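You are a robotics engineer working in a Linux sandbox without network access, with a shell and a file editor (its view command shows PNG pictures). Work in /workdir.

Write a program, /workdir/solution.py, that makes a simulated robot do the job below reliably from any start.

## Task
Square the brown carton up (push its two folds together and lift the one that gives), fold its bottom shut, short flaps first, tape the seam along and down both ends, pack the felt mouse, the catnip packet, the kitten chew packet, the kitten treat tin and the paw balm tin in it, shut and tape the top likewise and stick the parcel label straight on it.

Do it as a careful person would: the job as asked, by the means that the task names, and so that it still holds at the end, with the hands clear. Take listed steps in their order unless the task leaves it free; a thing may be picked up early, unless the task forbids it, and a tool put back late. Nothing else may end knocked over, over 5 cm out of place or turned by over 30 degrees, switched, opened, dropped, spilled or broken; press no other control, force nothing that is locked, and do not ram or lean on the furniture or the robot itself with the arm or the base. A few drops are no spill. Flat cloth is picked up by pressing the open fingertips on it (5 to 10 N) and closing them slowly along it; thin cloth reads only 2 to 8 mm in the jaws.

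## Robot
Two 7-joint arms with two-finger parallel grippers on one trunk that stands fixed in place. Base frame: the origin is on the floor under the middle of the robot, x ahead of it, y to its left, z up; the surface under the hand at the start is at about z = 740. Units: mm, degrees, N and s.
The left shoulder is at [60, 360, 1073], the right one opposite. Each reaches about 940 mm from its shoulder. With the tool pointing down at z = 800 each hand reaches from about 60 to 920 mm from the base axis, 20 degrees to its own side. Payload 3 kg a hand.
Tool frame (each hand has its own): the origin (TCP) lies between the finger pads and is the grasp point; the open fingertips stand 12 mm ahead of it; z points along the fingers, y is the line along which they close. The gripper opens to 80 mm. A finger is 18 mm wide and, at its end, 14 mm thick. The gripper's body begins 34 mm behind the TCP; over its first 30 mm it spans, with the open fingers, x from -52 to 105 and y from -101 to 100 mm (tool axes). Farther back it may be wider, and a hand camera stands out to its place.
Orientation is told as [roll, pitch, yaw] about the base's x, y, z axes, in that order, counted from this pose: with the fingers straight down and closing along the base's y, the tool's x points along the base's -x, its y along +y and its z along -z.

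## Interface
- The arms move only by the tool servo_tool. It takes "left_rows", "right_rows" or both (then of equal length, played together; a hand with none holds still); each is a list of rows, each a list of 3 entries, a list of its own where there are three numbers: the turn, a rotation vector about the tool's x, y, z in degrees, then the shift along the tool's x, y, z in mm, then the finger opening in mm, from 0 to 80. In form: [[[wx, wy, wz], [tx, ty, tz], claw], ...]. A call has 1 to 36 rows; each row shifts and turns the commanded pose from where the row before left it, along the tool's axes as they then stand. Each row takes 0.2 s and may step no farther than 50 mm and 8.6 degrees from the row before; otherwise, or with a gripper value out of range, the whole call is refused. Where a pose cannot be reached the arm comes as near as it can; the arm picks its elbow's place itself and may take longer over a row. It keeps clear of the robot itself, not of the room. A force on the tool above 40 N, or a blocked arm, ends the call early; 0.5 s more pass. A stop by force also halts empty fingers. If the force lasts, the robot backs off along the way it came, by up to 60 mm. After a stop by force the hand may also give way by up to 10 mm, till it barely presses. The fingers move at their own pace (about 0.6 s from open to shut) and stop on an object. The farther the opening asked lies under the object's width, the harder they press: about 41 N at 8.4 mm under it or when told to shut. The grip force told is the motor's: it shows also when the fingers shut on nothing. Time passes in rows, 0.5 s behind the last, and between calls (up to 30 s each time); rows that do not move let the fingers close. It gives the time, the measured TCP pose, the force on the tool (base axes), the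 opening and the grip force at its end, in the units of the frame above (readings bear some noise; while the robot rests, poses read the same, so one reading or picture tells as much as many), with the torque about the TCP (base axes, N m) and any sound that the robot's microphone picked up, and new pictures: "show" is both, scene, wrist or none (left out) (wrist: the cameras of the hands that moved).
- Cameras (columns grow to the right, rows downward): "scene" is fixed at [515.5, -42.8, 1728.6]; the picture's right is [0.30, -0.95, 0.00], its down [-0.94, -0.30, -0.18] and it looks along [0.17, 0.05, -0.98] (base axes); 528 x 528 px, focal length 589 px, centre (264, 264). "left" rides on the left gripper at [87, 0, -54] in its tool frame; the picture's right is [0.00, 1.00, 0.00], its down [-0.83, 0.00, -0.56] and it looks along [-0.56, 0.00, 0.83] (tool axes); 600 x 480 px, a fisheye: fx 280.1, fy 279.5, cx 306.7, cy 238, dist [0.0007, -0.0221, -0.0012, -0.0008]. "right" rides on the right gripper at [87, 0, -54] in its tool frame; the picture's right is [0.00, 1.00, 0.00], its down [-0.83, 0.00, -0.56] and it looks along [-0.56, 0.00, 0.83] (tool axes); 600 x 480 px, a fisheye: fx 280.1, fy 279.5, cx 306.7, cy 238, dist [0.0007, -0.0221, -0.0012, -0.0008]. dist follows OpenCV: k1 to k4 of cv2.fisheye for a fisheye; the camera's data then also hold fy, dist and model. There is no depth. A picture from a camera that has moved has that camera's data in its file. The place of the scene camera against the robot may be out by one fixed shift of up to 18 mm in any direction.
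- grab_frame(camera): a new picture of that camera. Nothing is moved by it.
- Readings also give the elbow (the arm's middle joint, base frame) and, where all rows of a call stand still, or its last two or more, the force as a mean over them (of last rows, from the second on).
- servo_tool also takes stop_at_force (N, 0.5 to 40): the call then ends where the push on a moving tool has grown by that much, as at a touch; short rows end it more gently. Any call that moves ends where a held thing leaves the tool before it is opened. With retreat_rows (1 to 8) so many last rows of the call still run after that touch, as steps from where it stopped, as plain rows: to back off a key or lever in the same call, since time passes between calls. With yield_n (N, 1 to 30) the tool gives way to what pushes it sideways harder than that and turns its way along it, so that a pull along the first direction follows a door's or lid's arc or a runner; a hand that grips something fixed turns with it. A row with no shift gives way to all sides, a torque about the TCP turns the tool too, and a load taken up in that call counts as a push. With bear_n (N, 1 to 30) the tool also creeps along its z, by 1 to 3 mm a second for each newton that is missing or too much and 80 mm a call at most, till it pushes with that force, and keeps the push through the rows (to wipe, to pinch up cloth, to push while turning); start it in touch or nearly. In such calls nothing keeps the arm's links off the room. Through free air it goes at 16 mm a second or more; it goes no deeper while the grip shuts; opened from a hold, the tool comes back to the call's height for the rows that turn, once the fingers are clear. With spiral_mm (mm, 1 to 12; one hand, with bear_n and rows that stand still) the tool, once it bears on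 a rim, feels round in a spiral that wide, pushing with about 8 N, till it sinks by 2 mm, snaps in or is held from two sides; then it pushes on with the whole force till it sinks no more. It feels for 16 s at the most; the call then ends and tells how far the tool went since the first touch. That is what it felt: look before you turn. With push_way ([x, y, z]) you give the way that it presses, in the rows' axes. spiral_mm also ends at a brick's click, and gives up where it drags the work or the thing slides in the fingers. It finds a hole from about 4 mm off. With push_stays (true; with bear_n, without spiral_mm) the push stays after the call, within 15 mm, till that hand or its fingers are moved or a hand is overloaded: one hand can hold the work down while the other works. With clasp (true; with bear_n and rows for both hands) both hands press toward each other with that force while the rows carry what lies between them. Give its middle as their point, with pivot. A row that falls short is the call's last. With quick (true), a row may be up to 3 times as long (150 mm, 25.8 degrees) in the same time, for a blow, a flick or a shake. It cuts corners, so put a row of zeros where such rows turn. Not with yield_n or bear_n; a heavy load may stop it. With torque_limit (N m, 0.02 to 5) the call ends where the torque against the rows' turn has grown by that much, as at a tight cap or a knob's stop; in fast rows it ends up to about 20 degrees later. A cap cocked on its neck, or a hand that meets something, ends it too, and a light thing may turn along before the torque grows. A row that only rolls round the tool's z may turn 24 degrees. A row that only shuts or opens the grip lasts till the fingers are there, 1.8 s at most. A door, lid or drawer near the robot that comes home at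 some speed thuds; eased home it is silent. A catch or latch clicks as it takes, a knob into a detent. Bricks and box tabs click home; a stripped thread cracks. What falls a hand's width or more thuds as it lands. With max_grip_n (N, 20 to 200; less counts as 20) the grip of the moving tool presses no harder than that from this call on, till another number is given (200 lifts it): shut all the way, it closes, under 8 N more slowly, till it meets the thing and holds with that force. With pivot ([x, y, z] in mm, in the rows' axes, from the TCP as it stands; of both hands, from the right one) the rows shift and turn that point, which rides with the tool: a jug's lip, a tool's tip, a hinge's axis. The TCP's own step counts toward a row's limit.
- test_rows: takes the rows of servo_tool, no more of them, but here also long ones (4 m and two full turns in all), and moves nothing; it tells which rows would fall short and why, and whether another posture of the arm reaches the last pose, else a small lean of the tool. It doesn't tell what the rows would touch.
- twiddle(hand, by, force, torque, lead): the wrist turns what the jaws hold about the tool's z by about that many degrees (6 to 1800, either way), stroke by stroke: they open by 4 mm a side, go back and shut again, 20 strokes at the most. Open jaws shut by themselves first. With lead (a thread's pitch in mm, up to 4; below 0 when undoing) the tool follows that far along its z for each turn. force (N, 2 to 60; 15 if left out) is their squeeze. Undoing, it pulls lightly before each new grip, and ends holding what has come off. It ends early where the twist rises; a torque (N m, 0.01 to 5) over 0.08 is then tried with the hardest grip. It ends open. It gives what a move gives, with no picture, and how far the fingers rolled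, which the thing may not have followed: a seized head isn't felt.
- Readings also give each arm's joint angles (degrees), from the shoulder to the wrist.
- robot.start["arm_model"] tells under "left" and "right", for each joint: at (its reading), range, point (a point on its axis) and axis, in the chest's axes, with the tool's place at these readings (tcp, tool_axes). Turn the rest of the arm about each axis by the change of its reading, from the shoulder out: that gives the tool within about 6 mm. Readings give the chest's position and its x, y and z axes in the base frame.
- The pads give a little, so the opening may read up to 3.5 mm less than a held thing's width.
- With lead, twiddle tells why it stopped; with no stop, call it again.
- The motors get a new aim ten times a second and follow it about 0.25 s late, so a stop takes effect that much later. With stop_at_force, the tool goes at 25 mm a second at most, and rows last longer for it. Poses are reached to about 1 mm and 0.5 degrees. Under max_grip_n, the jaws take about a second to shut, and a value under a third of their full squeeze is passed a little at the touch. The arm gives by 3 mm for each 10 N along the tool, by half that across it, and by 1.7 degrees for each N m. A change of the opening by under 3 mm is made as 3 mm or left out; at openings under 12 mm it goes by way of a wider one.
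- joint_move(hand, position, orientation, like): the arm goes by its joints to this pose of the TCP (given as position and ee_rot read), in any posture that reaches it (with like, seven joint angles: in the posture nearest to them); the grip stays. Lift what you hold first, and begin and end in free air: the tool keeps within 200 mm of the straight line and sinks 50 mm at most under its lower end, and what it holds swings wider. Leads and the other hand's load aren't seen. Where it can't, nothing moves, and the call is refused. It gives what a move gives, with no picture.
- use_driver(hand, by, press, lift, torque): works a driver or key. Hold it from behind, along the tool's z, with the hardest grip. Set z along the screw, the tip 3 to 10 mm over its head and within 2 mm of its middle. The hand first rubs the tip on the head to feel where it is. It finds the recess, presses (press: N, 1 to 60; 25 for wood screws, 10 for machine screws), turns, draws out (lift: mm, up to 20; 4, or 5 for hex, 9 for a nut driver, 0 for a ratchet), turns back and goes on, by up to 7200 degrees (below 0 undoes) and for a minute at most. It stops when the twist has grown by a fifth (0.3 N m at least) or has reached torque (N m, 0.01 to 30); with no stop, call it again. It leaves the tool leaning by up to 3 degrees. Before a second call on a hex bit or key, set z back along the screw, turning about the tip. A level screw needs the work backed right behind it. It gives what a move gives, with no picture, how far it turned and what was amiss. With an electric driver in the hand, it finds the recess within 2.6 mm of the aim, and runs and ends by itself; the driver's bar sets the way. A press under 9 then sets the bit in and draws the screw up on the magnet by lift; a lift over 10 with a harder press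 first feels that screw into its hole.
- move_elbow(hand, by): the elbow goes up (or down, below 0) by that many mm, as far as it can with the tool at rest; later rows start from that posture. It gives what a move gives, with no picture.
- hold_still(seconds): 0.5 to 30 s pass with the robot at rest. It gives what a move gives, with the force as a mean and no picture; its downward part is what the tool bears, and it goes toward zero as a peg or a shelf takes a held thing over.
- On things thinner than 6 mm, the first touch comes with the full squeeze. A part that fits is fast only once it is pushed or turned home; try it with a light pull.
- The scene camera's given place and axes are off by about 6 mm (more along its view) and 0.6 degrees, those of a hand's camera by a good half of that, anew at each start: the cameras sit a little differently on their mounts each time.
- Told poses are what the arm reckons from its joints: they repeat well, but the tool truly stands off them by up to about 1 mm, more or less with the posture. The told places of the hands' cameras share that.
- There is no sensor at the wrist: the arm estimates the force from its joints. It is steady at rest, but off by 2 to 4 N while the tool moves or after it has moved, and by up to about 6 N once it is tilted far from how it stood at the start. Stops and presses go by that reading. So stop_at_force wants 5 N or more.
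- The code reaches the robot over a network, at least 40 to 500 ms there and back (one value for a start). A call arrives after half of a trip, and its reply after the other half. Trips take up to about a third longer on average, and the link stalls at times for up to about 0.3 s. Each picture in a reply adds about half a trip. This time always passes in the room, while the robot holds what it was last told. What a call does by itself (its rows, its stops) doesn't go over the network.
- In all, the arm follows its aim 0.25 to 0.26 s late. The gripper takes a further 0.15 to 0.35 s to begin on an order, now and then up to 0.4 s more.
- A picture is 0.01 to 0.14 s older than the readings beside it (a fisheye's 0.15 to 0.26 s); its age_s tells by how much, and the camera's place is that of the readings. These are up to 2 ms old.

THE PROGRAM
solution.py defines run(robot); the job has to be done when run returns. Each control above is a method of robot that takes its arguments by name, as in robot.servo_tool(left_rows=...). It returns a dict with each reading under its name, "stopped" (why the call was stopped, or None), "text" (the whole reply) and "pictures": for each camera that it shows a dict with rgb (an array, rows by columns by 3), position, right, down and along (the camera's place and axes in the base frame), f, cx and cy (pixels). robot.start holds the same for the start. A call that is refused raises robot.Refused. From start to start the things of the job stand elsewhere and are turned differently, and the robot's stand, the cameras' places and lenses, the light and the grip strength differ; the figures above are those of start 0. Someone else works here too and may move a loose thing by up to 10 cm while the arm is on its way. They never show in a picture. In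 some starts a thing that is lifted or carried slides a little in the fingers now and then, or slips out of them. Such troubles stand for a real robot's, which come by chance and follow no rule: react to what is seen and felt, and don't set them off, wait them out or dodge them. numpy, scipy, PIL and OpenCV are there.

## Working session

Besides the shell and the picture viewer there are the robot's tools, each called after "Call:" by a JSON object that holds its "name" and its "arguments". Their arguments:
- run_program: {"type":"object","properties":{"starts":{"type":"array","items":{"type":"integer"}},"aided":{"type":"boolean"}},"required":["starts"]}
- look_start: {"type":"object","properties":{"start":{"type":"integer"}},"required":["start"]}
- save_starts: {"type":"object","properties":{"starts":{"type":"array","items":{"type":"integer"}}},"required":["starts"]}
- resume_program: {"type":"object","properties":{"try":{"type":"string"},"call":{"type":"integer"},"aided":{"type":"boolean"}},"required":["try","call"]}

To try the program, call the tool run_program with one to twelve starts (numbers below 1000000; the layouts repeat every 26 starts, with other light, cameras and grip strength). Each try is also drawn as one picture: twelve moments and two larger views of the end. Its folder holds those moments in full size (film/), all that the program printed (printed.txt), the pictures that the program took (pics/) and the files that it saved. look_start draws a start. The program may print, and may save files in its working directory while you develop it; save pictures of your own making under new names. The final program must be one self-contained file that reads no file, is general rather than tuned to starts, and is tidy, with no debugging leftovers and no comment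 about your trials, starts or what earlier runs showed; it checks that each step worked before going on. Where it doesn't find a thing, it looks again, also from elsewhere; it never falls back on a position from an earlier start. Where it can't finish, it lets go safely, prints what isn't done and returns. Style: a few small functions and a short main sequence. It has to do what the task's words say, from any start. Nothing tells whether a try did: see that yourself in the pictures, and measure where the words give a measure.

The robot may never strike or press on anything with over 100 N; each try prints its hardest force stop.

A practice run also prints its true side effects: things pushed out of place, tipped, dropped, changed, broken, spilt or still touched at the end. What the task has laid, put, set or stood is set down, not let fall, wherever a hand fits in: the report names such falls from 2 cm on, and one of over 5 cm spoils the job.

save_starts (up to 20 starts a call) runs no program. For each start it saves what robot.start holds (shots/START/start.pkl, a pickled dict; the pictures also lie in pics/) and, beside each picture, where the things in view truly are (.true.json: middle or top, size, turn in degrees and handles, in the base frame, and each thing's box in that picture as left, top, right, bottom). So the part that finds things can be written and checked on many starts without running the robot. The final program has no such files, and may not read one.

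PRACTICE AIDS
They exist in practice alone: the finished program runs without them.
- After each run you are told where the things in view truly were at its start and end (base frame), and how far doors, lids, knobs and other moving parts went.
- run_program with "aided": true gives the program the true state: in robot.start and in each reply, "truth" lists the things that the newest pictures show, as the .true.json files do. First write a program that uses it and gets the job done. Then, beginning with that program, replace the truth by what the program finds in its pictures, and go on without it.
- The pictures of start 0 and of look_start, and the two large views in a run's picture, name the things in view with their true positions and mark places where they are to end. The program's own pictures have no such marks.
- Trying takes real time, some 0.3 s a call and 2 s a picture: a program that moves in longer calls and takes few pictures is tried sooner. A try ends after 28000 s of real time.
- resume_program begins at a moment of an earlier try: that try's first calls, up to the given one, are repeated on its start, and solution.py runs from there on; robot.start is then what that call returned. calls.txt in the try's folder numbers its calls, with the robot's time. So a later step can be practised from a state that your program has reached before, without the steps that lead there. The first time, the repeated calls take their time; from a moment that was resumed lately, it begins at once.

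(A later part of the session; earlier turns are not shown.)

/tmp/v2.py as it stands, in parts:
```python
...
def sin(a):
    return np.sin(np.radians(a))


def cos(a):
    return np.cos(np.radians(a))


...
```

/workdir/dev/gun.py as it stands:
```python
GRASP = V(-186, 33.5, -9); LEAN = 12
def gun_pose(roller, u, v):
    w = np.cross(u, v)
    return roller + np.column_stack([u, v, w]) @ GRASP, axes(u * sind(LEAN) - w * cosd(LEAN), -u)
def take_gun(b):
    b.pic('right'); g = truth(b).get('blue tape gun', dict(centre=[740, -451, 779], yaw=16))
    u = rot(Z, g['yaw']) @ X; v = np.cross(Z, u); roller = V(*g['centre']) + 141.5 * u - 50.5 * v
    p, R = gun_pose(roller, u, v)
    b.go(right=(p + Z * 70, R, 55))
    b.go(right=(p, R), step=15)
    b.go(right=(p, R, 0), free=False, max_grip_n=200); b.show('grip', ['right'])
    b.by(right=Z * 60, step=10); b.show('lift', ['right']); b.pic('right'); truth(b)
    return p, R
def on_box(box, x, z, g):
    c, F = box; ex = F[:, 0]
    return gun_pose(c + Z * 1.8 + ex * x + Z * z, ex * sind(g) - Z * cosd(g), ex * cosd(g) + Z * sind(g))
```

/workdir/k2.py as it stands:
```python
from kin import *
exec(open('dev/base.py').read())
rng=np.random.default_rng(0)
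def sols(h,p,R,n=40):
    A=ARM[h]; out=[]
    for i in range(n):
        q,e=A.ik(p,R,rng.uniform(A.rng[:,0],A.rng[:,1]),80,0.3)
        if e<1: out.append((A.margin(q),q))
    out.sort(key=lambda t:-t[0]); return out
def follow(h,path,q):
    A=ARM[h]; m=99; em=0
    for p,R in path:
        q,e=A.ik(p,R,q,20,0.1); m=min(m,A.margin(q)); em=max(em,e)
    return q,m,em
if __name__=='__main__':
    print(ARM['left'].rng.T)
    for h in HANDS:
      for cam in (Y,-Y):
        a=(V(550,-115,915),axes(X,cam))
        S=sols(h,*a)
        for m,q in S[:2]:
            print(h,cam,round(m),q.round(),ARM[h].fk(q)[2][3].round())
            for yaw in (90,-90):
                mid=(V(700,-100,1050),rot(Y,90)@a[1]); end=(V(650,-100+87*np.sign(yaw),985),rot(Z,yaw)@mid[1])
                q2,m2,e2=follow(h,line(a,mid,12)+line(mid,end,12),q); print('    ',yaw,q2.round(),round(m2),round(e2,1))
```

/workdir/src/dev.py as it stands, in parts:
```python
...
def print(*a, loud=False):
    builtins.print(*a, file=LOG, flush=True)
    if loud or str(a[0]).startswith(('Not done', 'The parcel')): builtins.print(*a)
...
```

```bash
cd /workdir && for s in 1018 1019 1020; do echo == $s; grep -n "roller\|expected\|peek\|seat\|hold \|tight" runs/130_start$s/log.txt | cut -c1-170 | sed 's/\[ *-\?[0-9]\+ \+-\?[0-9]\+ \+-\?[0-9]\+ \+[0-9]\+ \+[0-9]\+ \+[0-9]\+ \+-\?[0-9]\+\]$//' | awk '/expected/{p=1} p' ; done
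```

```text
== 1018
51:   expected (np.float64(628.0), np.float64(-132.69776732106266), np.float64(-18.08939474800722))
52:peek shifted [ 627.9 -133.9  -19.     1.9] (array([-182.7,  392.8,   -9.3]), np.float64(19.0), 0) l F[-3.9  0.7 11.7] w49.6 r F[-3.2  1.3 -2.6] w22.1
54:  roller [56.  10.8  0. ] [-0.6  0.   4.3] F [-1.   0.2  3.7] [0.11, -0.05, 0.09] w 22.1  rip 
55:  roller [32.  10.5  0. ] [-0.5 -0.9  4.4] F [-1.2 -0.3  9.7] [-0.33, 0.13, 0.16] w 22.1  rip 
56:  roller [-10.   11.2   0. ] [-0.1 -0.8  3.7] F [-2.1 -0.7  6. ] [-0.12, 0.15, 0.07] w 22.1  rip 
57:  roller [-60.  11.   0.] [ 0.4 -0.9  4. ] F [-1.2  0.   8.1] [-0.25, 0.23, 0.03] w 22.1  rip, rip 
58:  roller [-107.6   11.2    0. ] [ 0.1 -1.3  3.8] F [-0.4  0.1  6.7] [-0.08, 0.27, 0.12] w 22.1  rip 
59:   #128 tight right [ -7 -36  49 167 148  60 -10] lead_roller
60:  roller [-135.6  -14.    52. ] [ 1.3 -1.3  1.8] F [-2.7  1.8 -3. ] [-0.01, 0.37, 0.04] w 22.1  
61:hold #131 t=300 l[ 662.7 -143.5  931.6] F[-2.3  0.7  6.4] w50 r[ 382.8  -43.9 1047.4] F[-2.3  0.7 -2.5] w22
62:  roller [-131.6  -15.    52. ] [-0.2 -0.5 -0.3] F [-2.4  1.2 -2. ] [-0.13, 0.46, 0.13] w 22.1  
63:  roller [-131.6  -15.    52. ] [-0.3 -0.5 -0.3] F [-2.4  1.3 -2. ] [-0.13, 0.46, 0.12] w 22.1  
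64:  roller [-129.1  -15.5   52. ] [-0.7  0.2 -0. ] F [-4.3  1.  -2.6] [-0.08, 0.41, 0.08] w 22.1  
65:  roller [-126.6  -16.    52. ] [-1.7  0.2 -1.1] F [-5.2  2.3  0. ] [-0.17, 0.69, 0.1] w 22.1  
66:  roller [-124.3  -16.5   52. ] [-1.9 -0.1 -1.7] F [-5.5  1.8 -1.4] [-0.05, 0.69, 0.07] w 22.4  
67:  roller [-122.2  -17.    52. ] [-2.3 -0.3 -1.5] F [-5.   1.  -0.4] [-0.06, 0.76, 0.15] w 22.7  
68:  roller [-121.2  -24.    52. ] [-1.8 -0.7 -1.7] F [-3.8  1.4 -0.7] [0.01, 0.68, 0.2] w 22.7  
69:  roller [-120.2  -31.    52. ] [-2.  -0.9 -1.1] F [-7.   0.   0.3] [0.0, 0.68, 0.03] w 22.7  
70:  roller [-119.2  -38.    52. ] [-2.1 -0.6 -1.2] F [-6.7  0.2 -0.9] [-0.03, 0.69, 0.02] w 23.0  
71:  roller [-118.2  -42.    52. ] [-2.4 -0.8 -1.7] F [-6.   0.2 -0.1] [0.01, 0.8, 0.15] w 23.0  
72:   #142 tight right [ -8 -48  18 168 106  68  37] lead_roller
74:  roller [-161.6   35.    24.  -105. ] [ 0.3 -1.3 -0.4] F [-3.9  2.  -2.2] [-0.08, 0.16, -0.21] w 22.1  snap 
== 1019
56:   expected (np.float64(628.0), np.float64(-138.68958198223973), np.float64(-18.60673004767824))
57:peek shifted [ 628.5 -142.1  -19.     2.3] (array([-117.7,  374.2,   -9.3]), np.float64(19.0), 0) l F[-4.1  2.1  7.3] w49.6 r F[-3.3 -0.3 -4.7] w22.0
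59:  roller [56.   9.5  0. ] [ 0.9 -0.3  3.9] F [1.6 0.2 4.5] [-0.16, 0.28, -0.03] w 22.0  
60:  roller [32.   9.2  0. ] [ 1.  -1.1  4.3] F [2.3 0.4 6. ] [-0.15, 0.25, -0.06] w 22.0  rip 
61:  roller [-10.    9.4   0. ] [ 0.8 -1.4  4.3] F [1.2 0.2 6.6] [-0.22, 0.26, -0.15] w 22.0  rip 
62:  roller [-60.    9.6   0. ] [ 0.5 -1.   3.8] F [ 1.2 -1.   5.8] [-0.16, 0.33, -0.09] w 22.0  rip, rip 
63:  roller [-107.6    9.4    0. ] [ 0.3 -1.3  4. ] F [ 0.3 -0.5  6.8] [-0.03, 0.58, -0.17] w 22.0  rip 
64:   #138 tight right [ -7 -36  48 167 148  60 -10] lead_roller
65:  roller [-135.6  -14.    52. ] [ 0.6 -2.2  0.4] F [-2.2  0.7 -1.6] [-0.08, 0.5, -0.36] w 22.0  
66:hold #141 t=306 l[ 660.8 -150.7  930.7] F[-2.8  2.1  5.2] w50 r[ 383.7  -48.5 1046.6] F[-1.9  0.9 -3. ] w22
67:  roller [-131.6  -15.    52. ] [-0.1 -0.3  0.1] F [-2.   1.  -2.9] [0.04, 0.37, -0.31] w 22.0  
68:  roller [-131.6  -15.    52. ] [-0.3 -0.  -0.2] F [-2.2  1.  -2.7] [0.03, 0.39, -0.3] w 22.0  
69:  roller [-129.1  -15.5   52. ] [-0.7  0.1 -0.3] F [-2.5  0.1 -2.9] [-0.05, 0.31, -0.4] w 22.0  
70:  roller [-126.6  -16.    52. ] [-0.6  0.5 -0.5] F [-2.2  0.6 -3.1] [-0.03, 0.32, -0.36] w 22.0  
71:  roller [-124.1  -16.5   52. ] [-2.6  0.4 -1.5] F [-4.5  1.3 -2. ] [0.06, 0.68, -0.41] w 22.0  
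72:  roller [-122.7  -17.    52. ] [-2.5  0.5 -1.8] F [-4.5  1.5 -1.5] [0.03, 0.82, -0.46] w 22.2  
73:  roller [-121.3  -17.5   52. ] [-2.5  0.  -1.9] F [-3.8  0.6 -3.3] [0.16, 0.7, -0.36] w 22.2  
74:  roller [-119.8  -18.    52. ] [-2.5  0.1 -1.7] F [-5.1  1.7 -2.1] [0.14, 0.63, -0.39] w 22.4  
75:  roller [-118.4  -18.5   52. ] [-2.2  0.3 -1.8] F [-4.8  1.5 -2.7] [0.17, 0.69, -0.41] w 22.6  
76:  roller [-117.4  -25.5   52. ] [-2.8  0.1 -0.8] F [-4.2  2.6 -1.6] [0.11, 0.61, -0.27] w 22.6  
77:  roller [-116.4  -32.5   52. ] [-2.4 -0.3 -0.6] F [-3.7  2.7 -2.4] [0.08, 0.55, -0.27] w 23.0  
78:  roller [-115.4  -39.5   52. ] [-3.3  0.1 -1.6] F [-5.1  2.5 -0.9] [0.01, 0.63, -0.43] w 23.0  
79:  roller [-114.7  -42.    52. ] [-2.6 -0.1 -1.3] F [-4.5  3.  -2.6] [0.09, 0.7, -0.41] w 23.2  
80:   #155 tight right [ -7 -49  17 168 105  67  37] lead_roller
82:  roller [-161.6   35.    24.  -105. ] [ 0.5 -1.4  0.7] F [-1.   2.1 -3.5] [-0.01, 0.39, -0.44] w 22.2  snap 
== 1020
50:   expected (np.float64(628.0), np.float64(-135.89095135753314), np.float64(-18.551344158028698))
51:peek shifted [ 628.4 -136.7  -19.     1.6] (array([-184.2,  395.3,   -9.3]), np.float64(19.0), 0) l F[-5.4  1.8  7.7] w49.5 r F[-1.7  2.  -4. ] w22.0
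53:  roller [56.   8.1  0. ] [ 1.2 -1.3  4.4] F [0.9 1.7 3.4] [0.1, -0.12, 0.21] w 22.0  
54:  roller [32.   7.8  0. ] [ 1.4 -2.2  4.6] F [0.3 1.1 4. ] [0.1, -0.1, 0.04] w 22.0  rip 
55:  roller [-10.    7.8   0. ] [ 1.3 -2.2  4.8] F [1.4 0.8 5.6] [0.08, -0.03, 0.29] w 22.0  rip 
56:  roller [-60.    8.1   0. ] [ 2.1 -2.4  4.6] F [1.8 0.3 5.9] [0.11, -0.03, 0.2] w 22.0  rip 
57:  roller [-107.6    8.3    0. ] [ 1.7 -2.   4.5] F [-0.1  0.4  4.4] [0.06, -0.14, 0.23] w 22.0  rip 
58:   #133 tight right [ -6 -35  47 166 148  60 -11] lead_roller
59:  roller [-135.6  -14.    52. ] [ 0.8 -1.3  0.6] F [-0.2  1.2 -3.5] [0.15, -0.06, 0.15] w 22.0  
60:hold #136 t=282 l[ 662.4 -146.9  931.1] F[-1.1  1.5  6. ] w50 r[ 384.6  -46.  1047.6] F[-0.4  0.4 -3.7] w22
61:  roller [-131.6  -15.    52. ] [ 0.1 -0.6  0.5] F [ 0.   2.  -3.6] [0.06, -0.04, 0.02] w 22.0  
62:  roller [-131.6  -15.    52. ] [-0.  -0.6  0.4] F [ 0.   2.1 -3.6] [0.05, -0.05, 0.0] w 22.0  
63:  roller [-129.1  -15.5   52. ] [-0.5 -0.1  0. ] F [-0.6  0.9 -3.6] [0.14, 0.0, 0.09] w 22.0  
64:  roller [-126.6  -16.    52. ] [-0.6 -0.5 -0.4] F [-1.8  1.  -3.8] [0.2, 0.12, 0.01] w 22.0  
65:  roller [-124.1  -16.5   52. ] [-2.2 -0.4 -1.1] F [-3.   2.2 -3.2] [0.36, 0.2, 0.09] w 22.1  
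66:  roller [-122.5  -17.    52. ] [-1.9 -0.2 -1.5] F [-2.7  2.3 -4.1] [0.42, 0.06, 0.08] w 22.2  
67:  roller [-120.7  -17.5   52. ] [-2.5 -0.5 -1.7] F [-3.6  2.3 -4.7] [0.49, 0.16, 0.01] w 22.4  
68:  roller [-119.4  -18.    52. ] [-2.3 -0.3 -0.6] F [-3.5  2.8 -3.1] [0.35, 0.18, -0.01] w 22.6  
69:  roller [-118.4  -25.    52. ] [-2.2 -0.6 -1. ] F [-2.2  1.3 -2.4] [0.24, 0.14, 0.11] w 22.8  
70:  roller [-117.4  -32.    52. ] [-2.6 -0.6 -1. ] F [-2.8  2.6 -2.8] [0.22, 0.18, 0.05] w 22.8  
71:  roller [-116.4  -39.    52. ] [-2.8 -0.6 -1.6] F [-2.2  2.2 -2.9] [0.25, 0.29, 0.13] w 22.9  
72:  roller [-115.5  -42.    52. ] [-2.3 -1.1 -1.5] F [-1.8  3.  -3.3] [0.21, 0.34, 0.08] w 23.1  
73:   #149 tight right [ -6 -48  17 168 106  66  37] lead_roller
75:  roller [-161.6   35.    24.  -105. ] [ 0.8 -1.3 -0.2] F [-0.1  2.3 -4.1] [0.23, -0.13, 0.13] w 22.1  snap 
```

```bash
cd /workdir && cat > /tmp/nw.py <<'E'
import glob,re,numpy as np
rows=[]
for f in sorted(glob.glob('runs/*/log.txt')):
    r=int(f[5:8])
    if r<92: continue
    segs=[];cur=[]
    for l in open(f):
        m=re.match(r'  roller \[ *(-[\d.]+) +(-?[\d.]+) +52\. *\] \[(.*?)\] F \[(.*?)\] \[(.*?)\] w ([\d.]+) (.*?)\[',l)
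        if m: cur.append((float(m[1]),float(m[2]),np.array(m[3].split(),float),np.array(m[5].split(','),float),float(m[6]),'rip' in m[7]))
        elif l.startswith('  roller') and cur: segs.append(cur);cur=[]
    for k,s in enumerate(segs):
        if len(s)<6: continue
        w0=s[1][4]; M0=np.mean([x[3] for x in s[1:4]],0); ax=np.array([np.sin(np.radians(19)),np.cos(np.radians(19)),0])
        dM=np.mean([(x[3]-M0)@ax for x in s[-4:]])
        rows.append((f[5:-8],k,round(max(x[4] for x in s)-w0,1),sum(x[5] for x in s[1:]),round(dM,2),round(np.mean([s[1][2][0]-x[2][0] for x in s[-4:]]),1),s[-1][0]))
print(len(rows))
for r in sorted(rows,key=lambda r:-r[2])[:45]: print(*r)
print(np.percentile([r[4] for r in rows],[0,5,25,50,75,100]))
print([r for r in rows if r[3]==0])
E
python3 /tmp/nw.py; cat kin.py; cat k6.py | head -50
```

```text
148
128_start118 1 3.7 2 -0.19 -0.6 -127.6
109_start90 0 1.2 2 0.49 2.2 -114.5
109_start91 0 1.2 2 0.58 2.2 -114.8
130_start1019 0 1.2 0 0.27 2.7 -114.7
100_start69 0 1.1 1 0.34 2.3 -113.5
109_start89 0 1.1 1 0.3 2.8 -115.3
109_start89 1 1.1 3 0.3 1.8 -116.3
130_start1020 0 1.1 0 0.3 2.6 -115.5
100_start69 1 1.0 3 0.42 1.9 -119.3
109_start90 1 1.0 3 0.42 2.2 -117.1
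116_start105 0 1.0 2 0.41 2.8 -115.5
116_start105 1 1.0 3 0.52 2.5 -115.1
098_start62 0 0.9 2 0.51 1.7 -113.4
100_start71 1 0.9 3 0.46 2.8 -115.4
128_start113 1 0.9 2 0.61 2.9 -115.3
128_start117 0 0.9 3 0.54 2.9 -115.2
130_start1018 0 0.9 0 0.29 1.9 -118.2
128_start110 0 0.8 2 0.53 2.5 -112.8
128_start110 1 0.8 3 0.33 2.9 -114.6
100_start71 0 0.6 2 0.5 3.1 -117.5
109_start88 0 0.5 2 0.57 2.9 -120.5
113_start102 0 0.4 3 0.62 3.5 -119.0
113_start102 1 0.4 2 0.55 3.5 -120.9
128_start111 0 0.4 3 0.45 3.4 -121.3
128_start113 0 0.4 2 0.44 3.1 -118.1
128_start117 1 0.4 3 0.56 3.5 -121.1
098_start62 1 0.3 3 0.42 3.2 -119.5
098_start63 0 0.3 3 0.47 3.5 -118.0
098_start63 3 0.3 0 0.52 3.2 -107.7
105_start74 0 0.3 3 0.56 3.4 -115.8
106_start74 0 0.3 3 0.66 3.2 -116.7
108_start74 0 0.3 2 0.61 3.6 -116.2
118_start1001 0 0.3 2 0.55 3.2 -116.7
127_start1007 0 0.3 3 0.42 3.2 -116.5
128_start115 0 0.3 2 0.47 3.1 -117.7
103_start75 1 0.2 2 0.52 3.1 -119.8
103_start76 0 0.2 2 0.43 3.4 -121.7
103_start76 1 0.2 3 0.46 3.2 -120.0
109_start87 0 0.2 2 0.65 3.1 -120.6
109_start88 1 0.2 3 0.47 3.2 -123.3
109_start91 1 0.2 3 0.4 3.3 -120.2
093_start61 0 0.1 2 0.47 3.3 -119.7
093_start61 1 0.1 2 0.58 3.4 -120.1
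103_start75 0 0.1 2 0.41 3.4 -119.3
103_start77 0 0.1 2 0.55 3.3 -120.4
[-0.19   0.3    0.42   0.495  0.57   0.82 ]
[('098_start63', 1, 0.0, 0, np.float64(0.46), np.float64(3.2), -113.1), ('098_start63', 2, 0.0, 0, np.float64(0.22), np.float64(3.5), -115.7), ('098_start63', 3, 0.3, 0, np.float64(0.52), np.float64(3.2), -107.7), ('098_start63', 4, 0.0, 0, np.float64(0.28), np.float64(3.6), -116.4), ('098_start63', 5, 0.0, 0, np.float64(0.43), np.float64(3.2), -114.2), ('098_start63', 6, 0.0, 0, np.float64(0.35), np.float64(3.3), -117.0), ('098_start63', 7, 0.0, 0, np.float64(0.58), np.float64(3.1), -114.5), ('130_start1018', 0, 0.9, 0, np.float64(0.29), np.float64(1.9), -118.2), ('130_start1019', 0, 1.2, 0, np.float64(0.27), np.float64(2.7), -114.7), ('130_start1020', 0, 1.1, 0, np.float64(0.3), np.float64(2.6), -115.5)]
import numpy as np, pickle
from scipy.spatial.transform import Rotation as Rot
AM=pickle.load(open('/workdir/shots/0/start.pkl','rb'))['arm_model']
CH=np.array([0,0,1073.])
def skew(a): return np.array([[0,-a[2],a[1]],[a[2],0,-a[0]],[-a[1],a[0],0]])
class Arm:
    def __init__(s,h):
        m=AM[h]; s.at=np.array(m['at']); s.rng=np.array(m['range']); s.pt=np.array(m['point'])+CH; s.ax=np.array(m['axis']); s.ax/=np.linalg.norm(s.ax,axis=1)[:,None]
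        s.tcp=np.array(m['tcp'])+CH; u,_,vt=np.linalg.svd(np.array(m['tool_axes']).T); s.R=u@vt; s.K=[skew(a) for a in s.ax]; s.K2=[k@k for k in s.K]
    def fk(s,q):
        R=np.eye(3);t=np.zeros(3);P=[];A=[]
        for i,d in enumerate(np.radians(q-s.at)):
            P.append(R@s.pt[i]+t);A.append(R@s.ax[i])
            E=np.eye(3)+np.sin(d)*s.K[i]+(1-np.cos(d))*s.K2[i]
            t=t+R@(s.pt[i]-E@s.pt[i]);R=R@E
        return R@s.tcp+t,R@s.R,np.array(P),np.array(A)
    def ik(s,p,R,q0,it=60,centre=0.0):
        q=np.array(q0,float); mid=s.rng.mean(1); half=(s.rng[:,1]-s.rng[:,0])/2
        for k in range(it):
            a,B,P,A=s.fk(q); e=np.r_[(p-a)/300,Rot.from_matrix(R@B.T).as_rotvec()]
            if np.linalg.norm(e)<2e-4 and (centre==0 or k>it-10): break
            J=np.vstack([np.cross(A,a-P).T/300,A.T]); Ji=J.T@np.linalg.inv(J@J.T+1e-4*np.eye(6))
            dq=Ji@e
            if centre and k<it-10: dq+=(np.eye(7)-Ji@J)@(-centre*((q-mid)/half)**5)
            dq=np.degrees(dq); dq*=min(1,15/(np.abs(dq).max()+1e-9)); q=np.clip(q+dq,s.rng[:,0],s.rng[:,1])
        a,B,P,A=s.fk(q)
        return q,np.linalg.norm(p-a)+300*Rot.from_matrix(R@B.T).magnitude()
    def margin(s,q): return min((q-s.rng[:,0]).min(),(s.rng[:,1]-q).min())
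ARM={h:Arm(h) for h in ('left','right')}
if __name__=='__main__':
    print(ARM['left'].fk(np.array([11.2, 46.9, 11.5, 100.0, -14.8, 34.7, -58.5]))[:2]); print(ARM['right'].fk(np.array([3.2, 38.7, 0.7, 112.5, -1.1, 28.5, -85.3]))[:2])
from k2 import *
exec(open('dev/gun.py').read())
from multiprocessing import Pool
def best(P):
    S=[s for s in sols('right',*P,14) if abs(s[1][0])<100 and s[1][4]>0]
    return S[0][0] if S else -9
def job(a):
    y,yaw,k=a
    return '%4d %4d %s: '%a+'  '.join('/'.join('%2.0f'%best(on_box((V(x,y,z),rot(Z,yaw)),*k)) for z in (916,836)) for x in (XS if k[0]<0 else XF))
XS=(600,640,680,720,760); XF=(540,570,600,630)
if __name__=='__main__':
    J=[(y,yaw,k) for k in ((-124,-50,52),(132,-45,-45)) for yaw in (-15,-22,-30) for y in (0,-80,-160)]
    with Pool(2) as p:
        for r in p.map(job,J): print(r)
```

```bash
cd /workdir && cat src/c_carton.py
```

```text
# The carton. A standing carton's frame lies in the middle of its upper opening, level with the long flaps' creases.
# Its flaps come in the order near, far, right, left, and their angles count inward.
CARD, FLAP, HALF_L, HALF_W, DEEP, TAPE = 3.6, 86.5, 111.8, 86.8, 91.0, 48.0
RIM_BOTTOM_UP, RIM_UPRIGHT = 916.5, 832.5
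OPEN, SHUT = (0, 0, 0, -30), (90, 90, 90, 90)
PART_SHUT = ((55, 0, 0, -30), (55, 55, 0, -30), (87, 84, 42, -30), (88, 88, 52, 50))
PLACE = level(581, -115, 0, -20)
BEYOND_CARTON = hand((170, -30, 120))
POSTURE = {'down': (0, 10, 0, 110, 0, 60, 0), 'left ahead': (78, 38, -23, 113, -111, 64, 68),
           'right across': (-3, 22, 17, 114, 80, 75, 54), 'left clasp': (10, 40, 5, 110, 85, 85, -143),
           'right clasp': (0, 25, 0, 145, 100, 75, -165), 'left upright': (70, 30, -12, 125, -115, 75, -12),
           'left label': (-60, 25, 65, 150, -135, 27, 25), 'right gun': (-19, 20, 15, 105, -5, 55, -5)}
Carton = namedtuple('Carton', 'frame skew flaps')
Tube = namedtuple('Tube', 'wall rise')


def left_wall(skew):
    return shift(85 * sin(skew), 85 * cos(skew))


def carton_model(box, skew, upper=(0, 0, 0, 0), lower=0):
    walls = (shift(-110) @ turn(Z, -90 - skew), shift(110) @ turn(Z, 90 - skew),
             inverse(left_wall(skew)), left_wall(skew) @ turn(Z, 180))
    blocks = []
    for wall, half, high, angle in zip(walls, (85, 85, 110, 110), (41.5, 41.5, 45.5, 45.5), upper):
        middle = box @ wall @ shift(0, -CARD / 2, -DEEP / 2)
        blocks.append((middle, (half, CARD / 2, high)))
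        for end, bend in ((1, angle), (-1, 180 - lower)):
            flap = middle @ shift(z=end * high) @ turn(X, -bend) @ shift(z=FLAP / 2)
            blocks.append((flap, (half - 2.5, CARD / 2, FLAP / 2)))
    return solid(*blocks)


def on_long_wall(x, y, yaw, skew):
    """The frame of the carton that lies on a long wall, whose middle is at x, y."""
    wall = level(x, y, TABLE + CARD, yaw) @ frame(axes=np.column_stack([-Y, Z, -X]))
    return wall @ left_wall(skew) @ shift(z=DEEP / 2)


def on_end_wall(x, y, yaw, skew):
    return level(x, y, TABLE + 110 + CARD, yaw) @ turn(Y, -90) @ turn(Z, skew)


def tube_model(x, y, yaw, skew):
    return carton_model(on_long_wall(x, y, yaw, skew), skew)


def left_flap_tip(box, skew, yaw):
    return level(*apply(box @ left_wall(skew), (0, CARD / 2, FLAP)), yaw)


def spot(pose):
    return (*pose[:2, 3], heading(pose))


def is_at(box, goal, slack=8):
    return np.linalg.norm((goal - box)[:2, 3]) < slack and abs(heading(goal) - heading(box)) < slack / 4


def see_tube(arms, near=None):
    """The lying carton: the frame of its lower long wall and the angle by which its short walls have risen."""
    def finder(views):
        found = (None, 0)
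        if near:
            guesses = around((*spot(near.wall), 90 - near.rise), CORNERS * (6, 6, 2))
            found = best_fit(views, tube_model, guesses, (8, 8, 3, min(7, near.rise / 4)))
        for rise in rises if found[1] < 0.135 else ():
            if found[1] < 0.165:
                guesses = grid(range(560, 840, 50), range(-200, 130, 50), (-20, -2, 16, 34), (90 - rise,))
                wide = best_fit(views, tube_model, guesses, (22, 22, 7, min(7, rise / 4)))
                found = wide if wide[1] > found[1] else found
                print('   tube search', rise, found)  # DEV
        QUALITY[0] = found[1]  # DEV
        return found[0] if found[1] > 0.12 else None

    rises = (near.rise,) if near and near.rise < 60 else (2, 10, 22, 38, 55, 72)
    x, y, yaw, skew = find(arms, 'lying carton', finder, HANDS)
    return Tube(level(x, y, TABLE, yaw), 90 - skew)


def see_box(arms, box, flaps, free, busy=(), skew=None):
    """The standing carton, which is thought to be near `box`, with its flaps as in `flaps` or in one of its rows."""
    upright = box[2, 3] < RIM_BOTTOM_UP - 1

    def model(x, y, yaw, skew, *flaps):
        return carton_model(level(x, y, box[2, 3], yaw), skew, flaps, 90 * upright)

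    guesses = [(*spot(box), (-2 if upright else 2) if skew is None else skew, *row) for row in np.atleast_2d(flaps)]
    spread = (8, 8, 3, 1.5 if skew is None else 4) + (2 if flaps is SHUT else 7,) * 4
    found = find(arms, 'carton', lambda views: locate(views, model, guesses, spread, 0.13, not busy), free, busy)
    return Carton(level(*found[:2], box[2, 3], found[2]), found[3], found[4:])


def see_parcel(arms, box, free):
    """The frame of the taped carton, which looks like a block with a band round it."""
    def model(x, y, yaw, skew):
        middle = level(x, y, (box[2, 3] + TABLE) / 2, yaw) @ frame(axes=np.column_stack([X, Y + X * sin(skew), Z]))
        half = np.array([HALF_L, HALF_W, (box[2, 3] - TABLE) / 2]) + CARD / 2
        return solid((middle, half), (middle, (half[0], TAPE / 2, half[2])))

    x, y, yaw, _ = find(arms, 'carton', lambda views: locate(views, model, [(*spot(box), 0)], (8, 8, 3, 2), 0.2), free)
    return level(x, y, box[2, 3], yaw)


def unless_moved(box, seen):
    """A look from a poorer place only counts if the carton has clearly moved."""
    return seen if np.linalg.norm((seen - box)[:2, 3]) > 7 or abs(heading(seen) - heading(box)) > 4 else box


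def fold_fingers(wall, left, right, squeeze, lean_left, lean_right):
    """The hands at the two folds, which have risen by the angles `left` and `right` about the crease between them."""
    crease, poses = wall @ shift(0, -110, CARD), {}
    for h, side, length, rise, lean, tip in (('left', 1, 220, left, lean_left, 10.6),
                                             ('right', -1, 170, right, lean_right, 9.6)):
        fold = length * (side * Y * cos(rise) + Z * sin(rise)) - side * squeeze * Y
        touch = (-9 - CARD * sin(max(left, right)), 0, tip)
        poses[h] = crease @ hand(fold, -Z * cos(lean) - side * Y * sin(lean), side * Y, touch)
    return poses


def first_touch(tube, squeeze):
    """The numbers for the fingers on the carton as it lies. The left ones lean out, to push at the crease itself."""
    return 0, max(0, tube.rise - 2), squeeze, max(4, tube.rise - 44), min(0, tube.rise - 17)


def lack_of_room(tube, blocks):
    """The shift of the lying carton that lets the hands get at both its folds."""
    outlines = [hand_outline(pose, 50) for pose in fold_fingers(tube.wall, *first_touch(tube, -4)).values()]
    corners = apply(tube.wall, grid((-132, 132), (110, -110 - 170 * cos(tube.rise)), (CARD,)))

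    def cost(way):
        tight = np.interp([gap(outline + way, blocks) for outline in outlines], (-1, 2, 5, 10), (90, 30, 4, 0)).sum()
        return tight + np.linalg.norm(way) / 12 + max(0, -gap(corners + way, blocks)) / 3

    print('   room', [round(gap(outline, blocks)) for outline in outlines], round(gap(corners, blocks)))  # DEV
    if gap(np.vstack(outlines), blocks) > 2.5:
        return 0 * X
    return min(grid(range(-112, 73, 8), range(-90, 91, 3), (0,)), key=cost)


def draw_aside(arms, tube, way):
    """The nearer hand presses on the carton's upper crease and slides it."""
    rise = max(0, tube.rise - 2)
    crease = tube.wall @ shift(0, 110 - 170 * cos(rise), 2 * CARD + 170 * sin(rise))
    h, other, side = ('left', 'right', 1) if crease[1, 3] > -40 else ('right', 'left', -1)
    arms.go(**{other: hand((680, crease[1, 3] - 300 * side, 1020), -Z, -side * Y)})
    arms.go(**{h: [(crease @ hand(z * Z, -Z, side * Y, TIP), 50) for z in (130, 20)]})
    arms.touch(h, 45, 3)
    arms.nudge(3, **{h: way + 4 * unit(way)})
    arms.nudge(**{h: 130 * Z})


def reach_folds(arms, tube, blocks):
    """Hover over the carton's folds, once there is room at both."""
    for _ in range(6):
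        way = lack_of_room(tube, blocks)
        print('   way', way)  # DEV
        if way.any():
            draw_aside(arms, tube, way)
        expected = Tube(frame(way) @ tube.wall, tube.rise)
        poses = fold_fingers(expected.wall, 0, tube.rise, -8, -15, -15)
        arms.go(**{h: (shift(z=130) @ poses[h], 50) for h in HANDS})
        tube = see_tube(arms, expected)
        if np.linalg.norm((tube.wall - expected.wall)[:3, 3]) < 12 and not lack_of_room(tube, blocks).any():
            return tube
    raise Trouble("the fingers find no room at the carton's folds")


def seat_fingers(arms, h, tube):
    """Feel a hand down into the gap beside its fold."""
    for slack in (4, 1.5, 7, -1):
        pose = fold_fingers(tube.wall, *first_touch(tube, -slack))[h]
        arms.go(15, **{h: shift(z=15) @ pose})
        arms.move(1.5, feel=6, **{h: pose})
        show(arms, 'seat %.1f' % slack, (h,))  # DEV
        if (arms.pose(h) - pose)[2, 3] < 2:
            return
    raise Trouble("the fingers do not get down beside the carton's fold")


def bend_creases(arms, tube, goal):
    """Push the two folds together, lift the one that gives and bend the creases past square, as they spring back."""
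    def lead(*keys, feel=None):
        """Each key holds its rows, how far the carton has been drawn to its goal, and the numbers for the fingers."""
        states = np.vstack([np.linspace(a[1:], b[1:], b[0] + 1)[1:] for a, b in zip(keys, keys[1:])])
        poses = [fold_fingers(between(tube.wall, goal, drawn), *np.maximum(numbers, first_touch(tube, -2)))
                 for drawn, *numbers in states]
        arms.move(feel=feel, **{h: [pose[h] for pose in poses] for h in HANDS})

    arms.go(25, **{h: shift(z=50) @ pose for h, pose in fold_fingers(tube.wall, *first_touch(tube, -4)).items()})
    for h in HANDS:
        seat_fingers(arms, h, tube)
    bent, at_stop = (1, 63, 68, 1, 24, 21), (1, 65, 70.5, 1, 27, 23)
    lead((0, 0, 0, 0, -2, 4, -15), (7, 0, 0, 0, 11, 4, -15), (10, 0, 0, 4, 12, 4, -10), (6, 0, 0.2, 10, 10, 4, -3),
         (7, 0, 0.5, 20, 8, 4, -2), (8, 0.4, 0.7, 35, 6, 4, -5), (10, 1, 0.7, 50, 4.5, 5, -6),
         (10, 1, 25, 60, 2, 15, 3), (12, 1, 58, 62, 1, 18, 15), (5, *bent))
    lead((0, *bent), (6, *at_stop), (2, *at_stop), feel=10)
    lead((0, *at_stop), (1, *bent), (5, 1, 58, 62, 0, 18, 15), (8, 1, 32, 74, 0, 30, 15), (8, 1, 12, 86, 0, 36, 15))
    arms.nudge(2, left=12 * Y + 4 * Z, right=2 * Z - 3 * Y)
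    arms.nudge(left=20 * Y + 120 * Z)
    arms.nudge(4, right=5 * Z - 40 * Y)
    arms.nudge(right=120 * Z - 100 * Y)


def square_up(arms, work):
    arms.go(left=hand((680, 130, 1020), -Z, Y), right=hand((680, -200, 1020), -Z, -Y))
    work.tube = see_tube(arms)
    if work.tube.rise < 60:
        goal = level(660, min(-105, work.label[1, 3] - 395), TABLE, 0)
        bend_creases(arms, reach_folds(arms, work.tube, work.blocks), goal)
        arms.go(left=(hand((600, 40, 1060)), 80), right=(hand((640, -340, 1060)), 80))
        work.tube = see_tube(arms, Tube(goal, 73))
    if work.tube.rise < 60:
        raise Trouble('the carton does not stay square')


def pinch_flap(arms, grip, posture, approach, squeeze):
    arms.jump('left', frame(approach) @ grip, POSTURE[posture])
    arms.go(left=[(shift(-75, 0, approach[2] / 3) @ grip, 70), shift(-60) @ grip])
    arms.move(15, left=grip)
    if not 1 < arms.jaws('left', 0, grip=squeeze) < 7:
        raise Trouble('the flap is not in the fingers')


def stand_on_end(arms, grip, rim, camera, skew):
    """Tip the carton up by the pinched flap and set it down at its place."""
    way = []
    for part in np.linspace(0, 1, 16)[1:]:
        height = TABLE + (rim + 63.5 - TABLE) * sin(90 * part) + (grip[2, 3] - TABLE) * cos(90 * part)
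        place = shift(*grip[:2, 3] + part * ((650, -40) - grip[:2, 3]), height + min(130 * part, 25))
        way.append(place @ turn(Y, 90 * part) @ frame(axes=grip[:3, :3]))
    arms.move(left=way)
    show(arms, 'up', q=True)  # DEV
    goal = PLACE @ turn(Z, 0.4 * (skew - np.clip(skew, -2.3, 2.3))) @ shift(z=rim)
    held = goal @ left_wall(skew) @ hand((0, CARD / 2, 72), -Z, camera)
    arms.move(angle=7, left=shift(z=28) @ held, right=(goal @ hand((30, -240, 200), -Z, -Y), 0))
    for last in (False, False, True):
        arms.move(10, left=held)
        arms.touch('left', 25)
        carton = see_box(arms, goal, (0, 0, 0, 0), ('right',), ('left',), skew)
        if last or is_at(carton.frame, goal):
            return carton
        arms.nudge(5, left=14 * Z)
        held = between(carton.frame, goal, 0.75) @ inverse(carton.frame) @ arms.aim['left']


def splay_flap(arms, carton):
    """Bend the pinched left flap outward, while the right hand holds the carton down."""
    crease = carton.frame @ left_wall(carton.skew) @ shift(y=CARD / 2)
    steady = carton.frame @ inverse(left_wall(carton.skew)) @ hand((25, -CARD / 2, FLAP), -Z, -Y, TIP)
    pinched = inverse(crease) @ arms.aim['left']
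    arms.go(right=[shift(z=z) @ steady for z in (70, 10)])
    arms.touch('right', 20, 2)
    show(arms, 'down %s' % pinched[:3, 3])  # DEV
    bends = (*np.linspace(0, 65, 13), 65, *np.linspace(65, 35, 5))
    arms.move(left=[crease @ turn(X, -bend) @ pinched for bend in bends])
    arms.jaws('left', 30)
    arms.move(left=arms.aim['left'] @ shift(z=-70))
    arms.go(right=[shift(z=50) @ steady, crease @ hand((15, -420, 190), -Z, -Y)])
    return carton._replace(flaps=OPEN)


def stand_bottom_up(arms, work):
    """Take the lying carton by its upper flap and stand it on its top flaps."""
    arms.go(left=(hand((600, 40, 1060)), 80), right=(hand((640, -340, 1060)), 80))
    work.tube = see_tube(arms, work.tube)
    if work.tube.rise < 60:
        square_up(arms, work)
    wall, rise = work.tube
    grip = left_flap_tip(on_long_wall(*spot(wall), 90 - rise), 90 - rise, heading(wall)) @ hand((25, 0, 0), X, Y)
    pinch_flap(arms, grip, 'left ahead', (-50, 60, 110), 40)
    carton = stand_on_end(arms, grip, RIM_BOTTOM_UP, -X, 91 - rise)
    work.carton = splay_flap(arms, carton)


def lay_on_end_wall(arms, work):
    """Clasp the bottom-up carton between the hands and lay it on its far wall, with its opening toward the robot."""
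    def clasp(part, slack=0.0, rise=0.0):
        angle = 90 * part
        height = TABLE + 175.6 * sin(angle) + 158 * cos(angle) + min(150 * part, 12, 150 - 150 * part) + rise
        place = start[:2, 3] + part * ((715, -120) - start[:2, 3])
        middle, out = level(*place, height, heading(start) * (1 - part)) @ turn(Y, angle), HALF_W + CARD / 2 + slack
        return {h: middle @ hand(side * out * Y, -side * Y, -Z, TIP) for h, side in zip(HANDS, (1, -1))}

    arms.travel('left', work.carton.frame @ hand((0, 250, 170), -Z, Y))
    arms.travel('right', work.carton.frame @ hand((100, -200, 170), -Z, -Y))
    start = unless_moved(work.carton.frame, see_parcel(arms, work.carton.frame, HANDS)) @ shift(-62, 0, -18.5)
    for h, opening in zip(HANDS, (0, 50)):
        arms.jump(h, clasp(0, 60, 170)[h], POSTURE[h + ' clasp'])
        arms.go(**{h: (clasp(0, 40, 60)[h], opening)})
    arms.go(**clasp(0, 12))
    arms.move(3, **clasp(0, -5))
    show(arms, 'clasp')  # DEV
    poses = [clasp(0, -5, 4)] + [clasp(part, -5, 4) for part in np.linspace(0, 1, 21)[1:]]
    arms.move(15, **{h: [pose[h] for pose in poses] for h in HANDS})
    arms.move(2, **clasp(1, -5, -2))
    show(arms, 'down')  # DEV
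    arms.move(3, **clasp(1, 10, -2))
    arms.go(**{h: [clasp(1, 50, 20)[h], clasp(1, 70, 200)[h]] for h in HANDS})
    arms.jump('right', hand((680, -400, 1100)), POSTURE['down'])


def stand_upright(arms, work):
    """Take the lying carton by its left flap and stand it on its bottom."""
    def model(x, y, yaw, skew):
        return carton_model(on_end_wall(x, y, yaw, skew), skew, lower=90)

    def finder(views):
        return locate(views, model, [(643, -119, 0, -2)], (10, 8, 3, 1.5), 0.16)

    arms.go(left=hand((560, 50, 1120)))
    x, y, yaw, skew = find(arms, 'carton on its end', finder, ('left',))
    grip = left_flap_tip(on_end_wall(x, y, yaw, skew), skew, yaw) @ hand((25, 0, 0), X, Z)
    pinch_flap(arms, grip, 'left upright', (-90, 40, 170), 200)
    work.carton = splay_flap(arms, stand_on_end(arms, grip, RIM_UPRIGHT, X, -2.3))


def flap_edge(crease, inward, angle, reach=FLAP):
    """A point on the outer face of a flap that is folded in by `angle`."""
    return crease + reach * (Z * cos(angle) + inward * sin(angle)) + CARD / 2 * (Z * sin(angle) - inward * cos(angle))


def press_and_roll(first, last):
    """Pairs of flap angle and depth of pressing: the pads bear on the flap's edge and take it over by friction."""
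    first = first * (abs(first) > 5)
    angles = [a for a in (3, 6, 10, 15, 21, 28, 35, 45, 55, 65, 75, 85, 95, 104, 112) if first < a <= last]
    depths = np.interp([first] + angles, (0, 14, 30, 50), (5, 4.5, 2, 0.5))
    return [(first, depths[0] - short) for short in (25, 13, 7, 4, 2, 0)] + list(zip(angles, depths[1:]))


def fold_short_flap(arms, h, carton):
    """The left hand takes the near flap, the right hand the far one."""
    end, camera = (-1, Y) if h == 'left' else (1, Y * cos(32) - X * sin(32))

    def fingers(angle, depth):
        point = flap_edge(end * HALF_L * X - 4 * Z, -end * X, angle, FLAP - depth) + 3 * end * X
        return box @ hand(point + Z * 15 * np.tan(np.radians(max(0, angle - 90))), -Z, camera, TIP)

    arms.travel(h, carton.frame @ hand((30 * end, 5 - 5 * end, 160), -Z, camera), 0)
    box, skew, flaps = see_box(arms, carton.frame, carton.flaps, (h,), skew=carton.skew)
    start = flaps[HANDS.index(h)]
    if start < 42:
        keys = press_and_roll(start, 112)
        arms.go(**{h: fingers(keys[0][0], -35)})
        keys += [(112, 0.5), (112, 0.5), (95, 0), (78, 0), (62, 0)]
        arms.move(**{h: [fingers(*key) for key in keys] + [shift(z=z) @ fingers(55, 0) for z in (5, 40, 75)]})
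        flaps[HANDS.index(h)] = 55
    arms.go(**{h: box @ (hand((-60, 300, 180), -Z, Y) if h == 'left' else hand((45, -200, 200)))})
    return Carton(box, None, flaps)


def fold_right_flap(arms, box, start):
    """The left hand holds both short flaps down till the right long flap has come over them."""
    def on_edge(angle, depth):
        dip = max(0, angle - 35)
        point = flap_edge(45 * X - HALF_W * Y, Y, angle, FLAP - depth)
        return box @ hand(point, Y * cos(dip) - Z * sin(dip), Z, (-9, 0, 0))

    hold, keys = box @ hand((0, 14, -4.2), -Z, Y, TIP), press_and_roll(start, 35)
    arms.go(left=(shift(z=80) @ hold, 80), right=(on_edge(keys[0][0], -40), 0))
    arms.move(left=[(shift(z=z) @ hold, np.interp(z, (0, 12, 40), (62, 64, 80))) for z in np.linspace(72, 0, 10)])
    arms.move(right=[on_edge(*key) for key in keys])
    way_out = (10, 0), (25, 3), (45, 8), (70, 15), (100, 25), (130, 40)
    arms.move(left=[hold @ shift(out, 0, -up) for up, out in way_out])
    arms.move(left=box @ hand((-75, 100, 170)), right=[on_edge(48, 0.5)])
    arms.move(right=[on_edge(angle, 0.5) for angle in (56, 64, 72, 80, 80, 80)]
              + [on_edge(angle, -1) for angle in (72, 64, 56, 48, 40)] + [on_edge(30, -12), on_edge(15, -20)])


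def shut_long_flaps(arms, carton):
    """The right hand lays its flap down; the left one brings the other over and stays, holding the seam."""
    def on_face(angle):
        return box @ hand(flap_edge(90 * X - HALF_W * Y, Y, angle, 55), Y * sin(35) - Z * cos(35), Z, BACK_EDGE)

    def astride(angle):
        crease = HALF_W * Y - 82 * X
        at_tip = crease + min(62, FLAP * cos(angle) - 10) * Z + (CARD / 2 - FLAP * sin(angle)) * Y
        return box @ hand((flap_edge(crease, -Y, angle, 62) if angle > 0 else at_tip) - 25 * Y, -Z, -X, TIP)

    box = carton.frame
    arms.move(right=[along(box, 0, -25, 25) @ on_face(35), *map(on_face, (25, 35, 45, 55, 65, 75, 83, 88, 91, 94))])
    box, _, (*_, splay) = see_box(arms, box, [(90, 90, 89, carton.flaps[3] - more) for more in (0, 25)], ('left',))
    first = min(-30, splay)
    arms.go(left=(along(box, 0, 17, 45) @ astride(first), 50))
    arms.move(15, left=[along(box, 0, 17) @ astride(first), *map(astride, np.linspace(first - 7, 90, 18))])
    arms.nudge(2, left=-4 * Z)
    show(arms, 'shut')  # DEV
    arms.move(right=[along(box, 0, -out, up) @ on_face(94) for out, up in ((20, 40), (150, 140))])
    arms.go(right=box @ BEYOND_CARTON)
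    box, _, flaps = see_box(arms, box, grid((90,), (90,), (89, 55), (89, 50, splay)), ('right',), ('left',))
    if min(flaps[2:]) < 75:
        raise Trouble('the long flaps are not held shut')
    return box


def shut_flaps(arms, carton):
    """Fold in the flaps that are still open, the short ones first."""
    for h in HANDS:
        carton = fold_short_flap(arms, h, carton)
    arms.jump('right', carton.frame @ hand((45, -230, 160), Y, Z), POSTURE['right across'])
    arms.go(left=(carton.frame @ hand((0, 14, 150), -Z, Y), 80))
    carton = see_box(arms, carton.frame, carton.flaps, ('left',))
    if carton.flaps[2] < 25:
        if min(carton.flaps[:2]) < 42:
            raise Trouble('a short flap does not stay folded')
        fold_right_flap(arms, carton.frame, carton.flaps[2])
        carton = see_box(arms, carton.frame, (87, 84, 38, carton.flaps[3]), ('left',))
    else:
        arms.go(left=carton.frame @ hand((-75, 100, 170)))
    if carton.flaps[2] < 25:
        raise Trouble('a long flap does not stay folded')
    return shut_long_flaps(arms, carton)


def taping_place(view, rim):
    """Where the tape gun has room behind the carton: nearer than usual if the white leaflet leans there."""
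    table = np.median(view.tone[100:400, 150:450] @ (-1, 0, 1))
    for back in range(45, 0, -3):
        foot = apply(PLACE, (388 - 0.36 * (rim - TABLE) - back, -25, TABLE)) + grid((0,), (0, 8, 16, 24), (0,))
        if (view.tones(foot) @ (-1, 0, 1)).max() > table + 0.25:
            return PLACE @ shift(-back, 0, rim)
    return PLACE @ shift(z=rim)


def slide_carton(arms, work, goal):
    """The right hand joins the left on the shut flaps, and together they slide the carton."""
    for _ in range(2):
        box = work.carton.frame
        if not is_at(box, goal):
            press = box @ hand((100, -38, -2.5), -Z * cos(8) - X * sin(8), -X, BACK_EDGE)
            arms.go(right=[(shift(z=z) @ press, 50) for z in (50, 14)])
            arms.move(2, right=press)
            show(arms, 'both', q=True)  # DEV
            arms.move(4, angle=1, **{h: goal @ inverse(box) @ arms.aim[h] for h in HANDS})
            show(arms, 'slid')  # DEV
            arms.go(right=[shift(z=40) @ arms.aim['right'], goal @ BEYOND_CARTON])
            work.carton = work.carton._replace(frame=see_box(arms, goal, SHUT, ('right',), ('left',)).frame)
```

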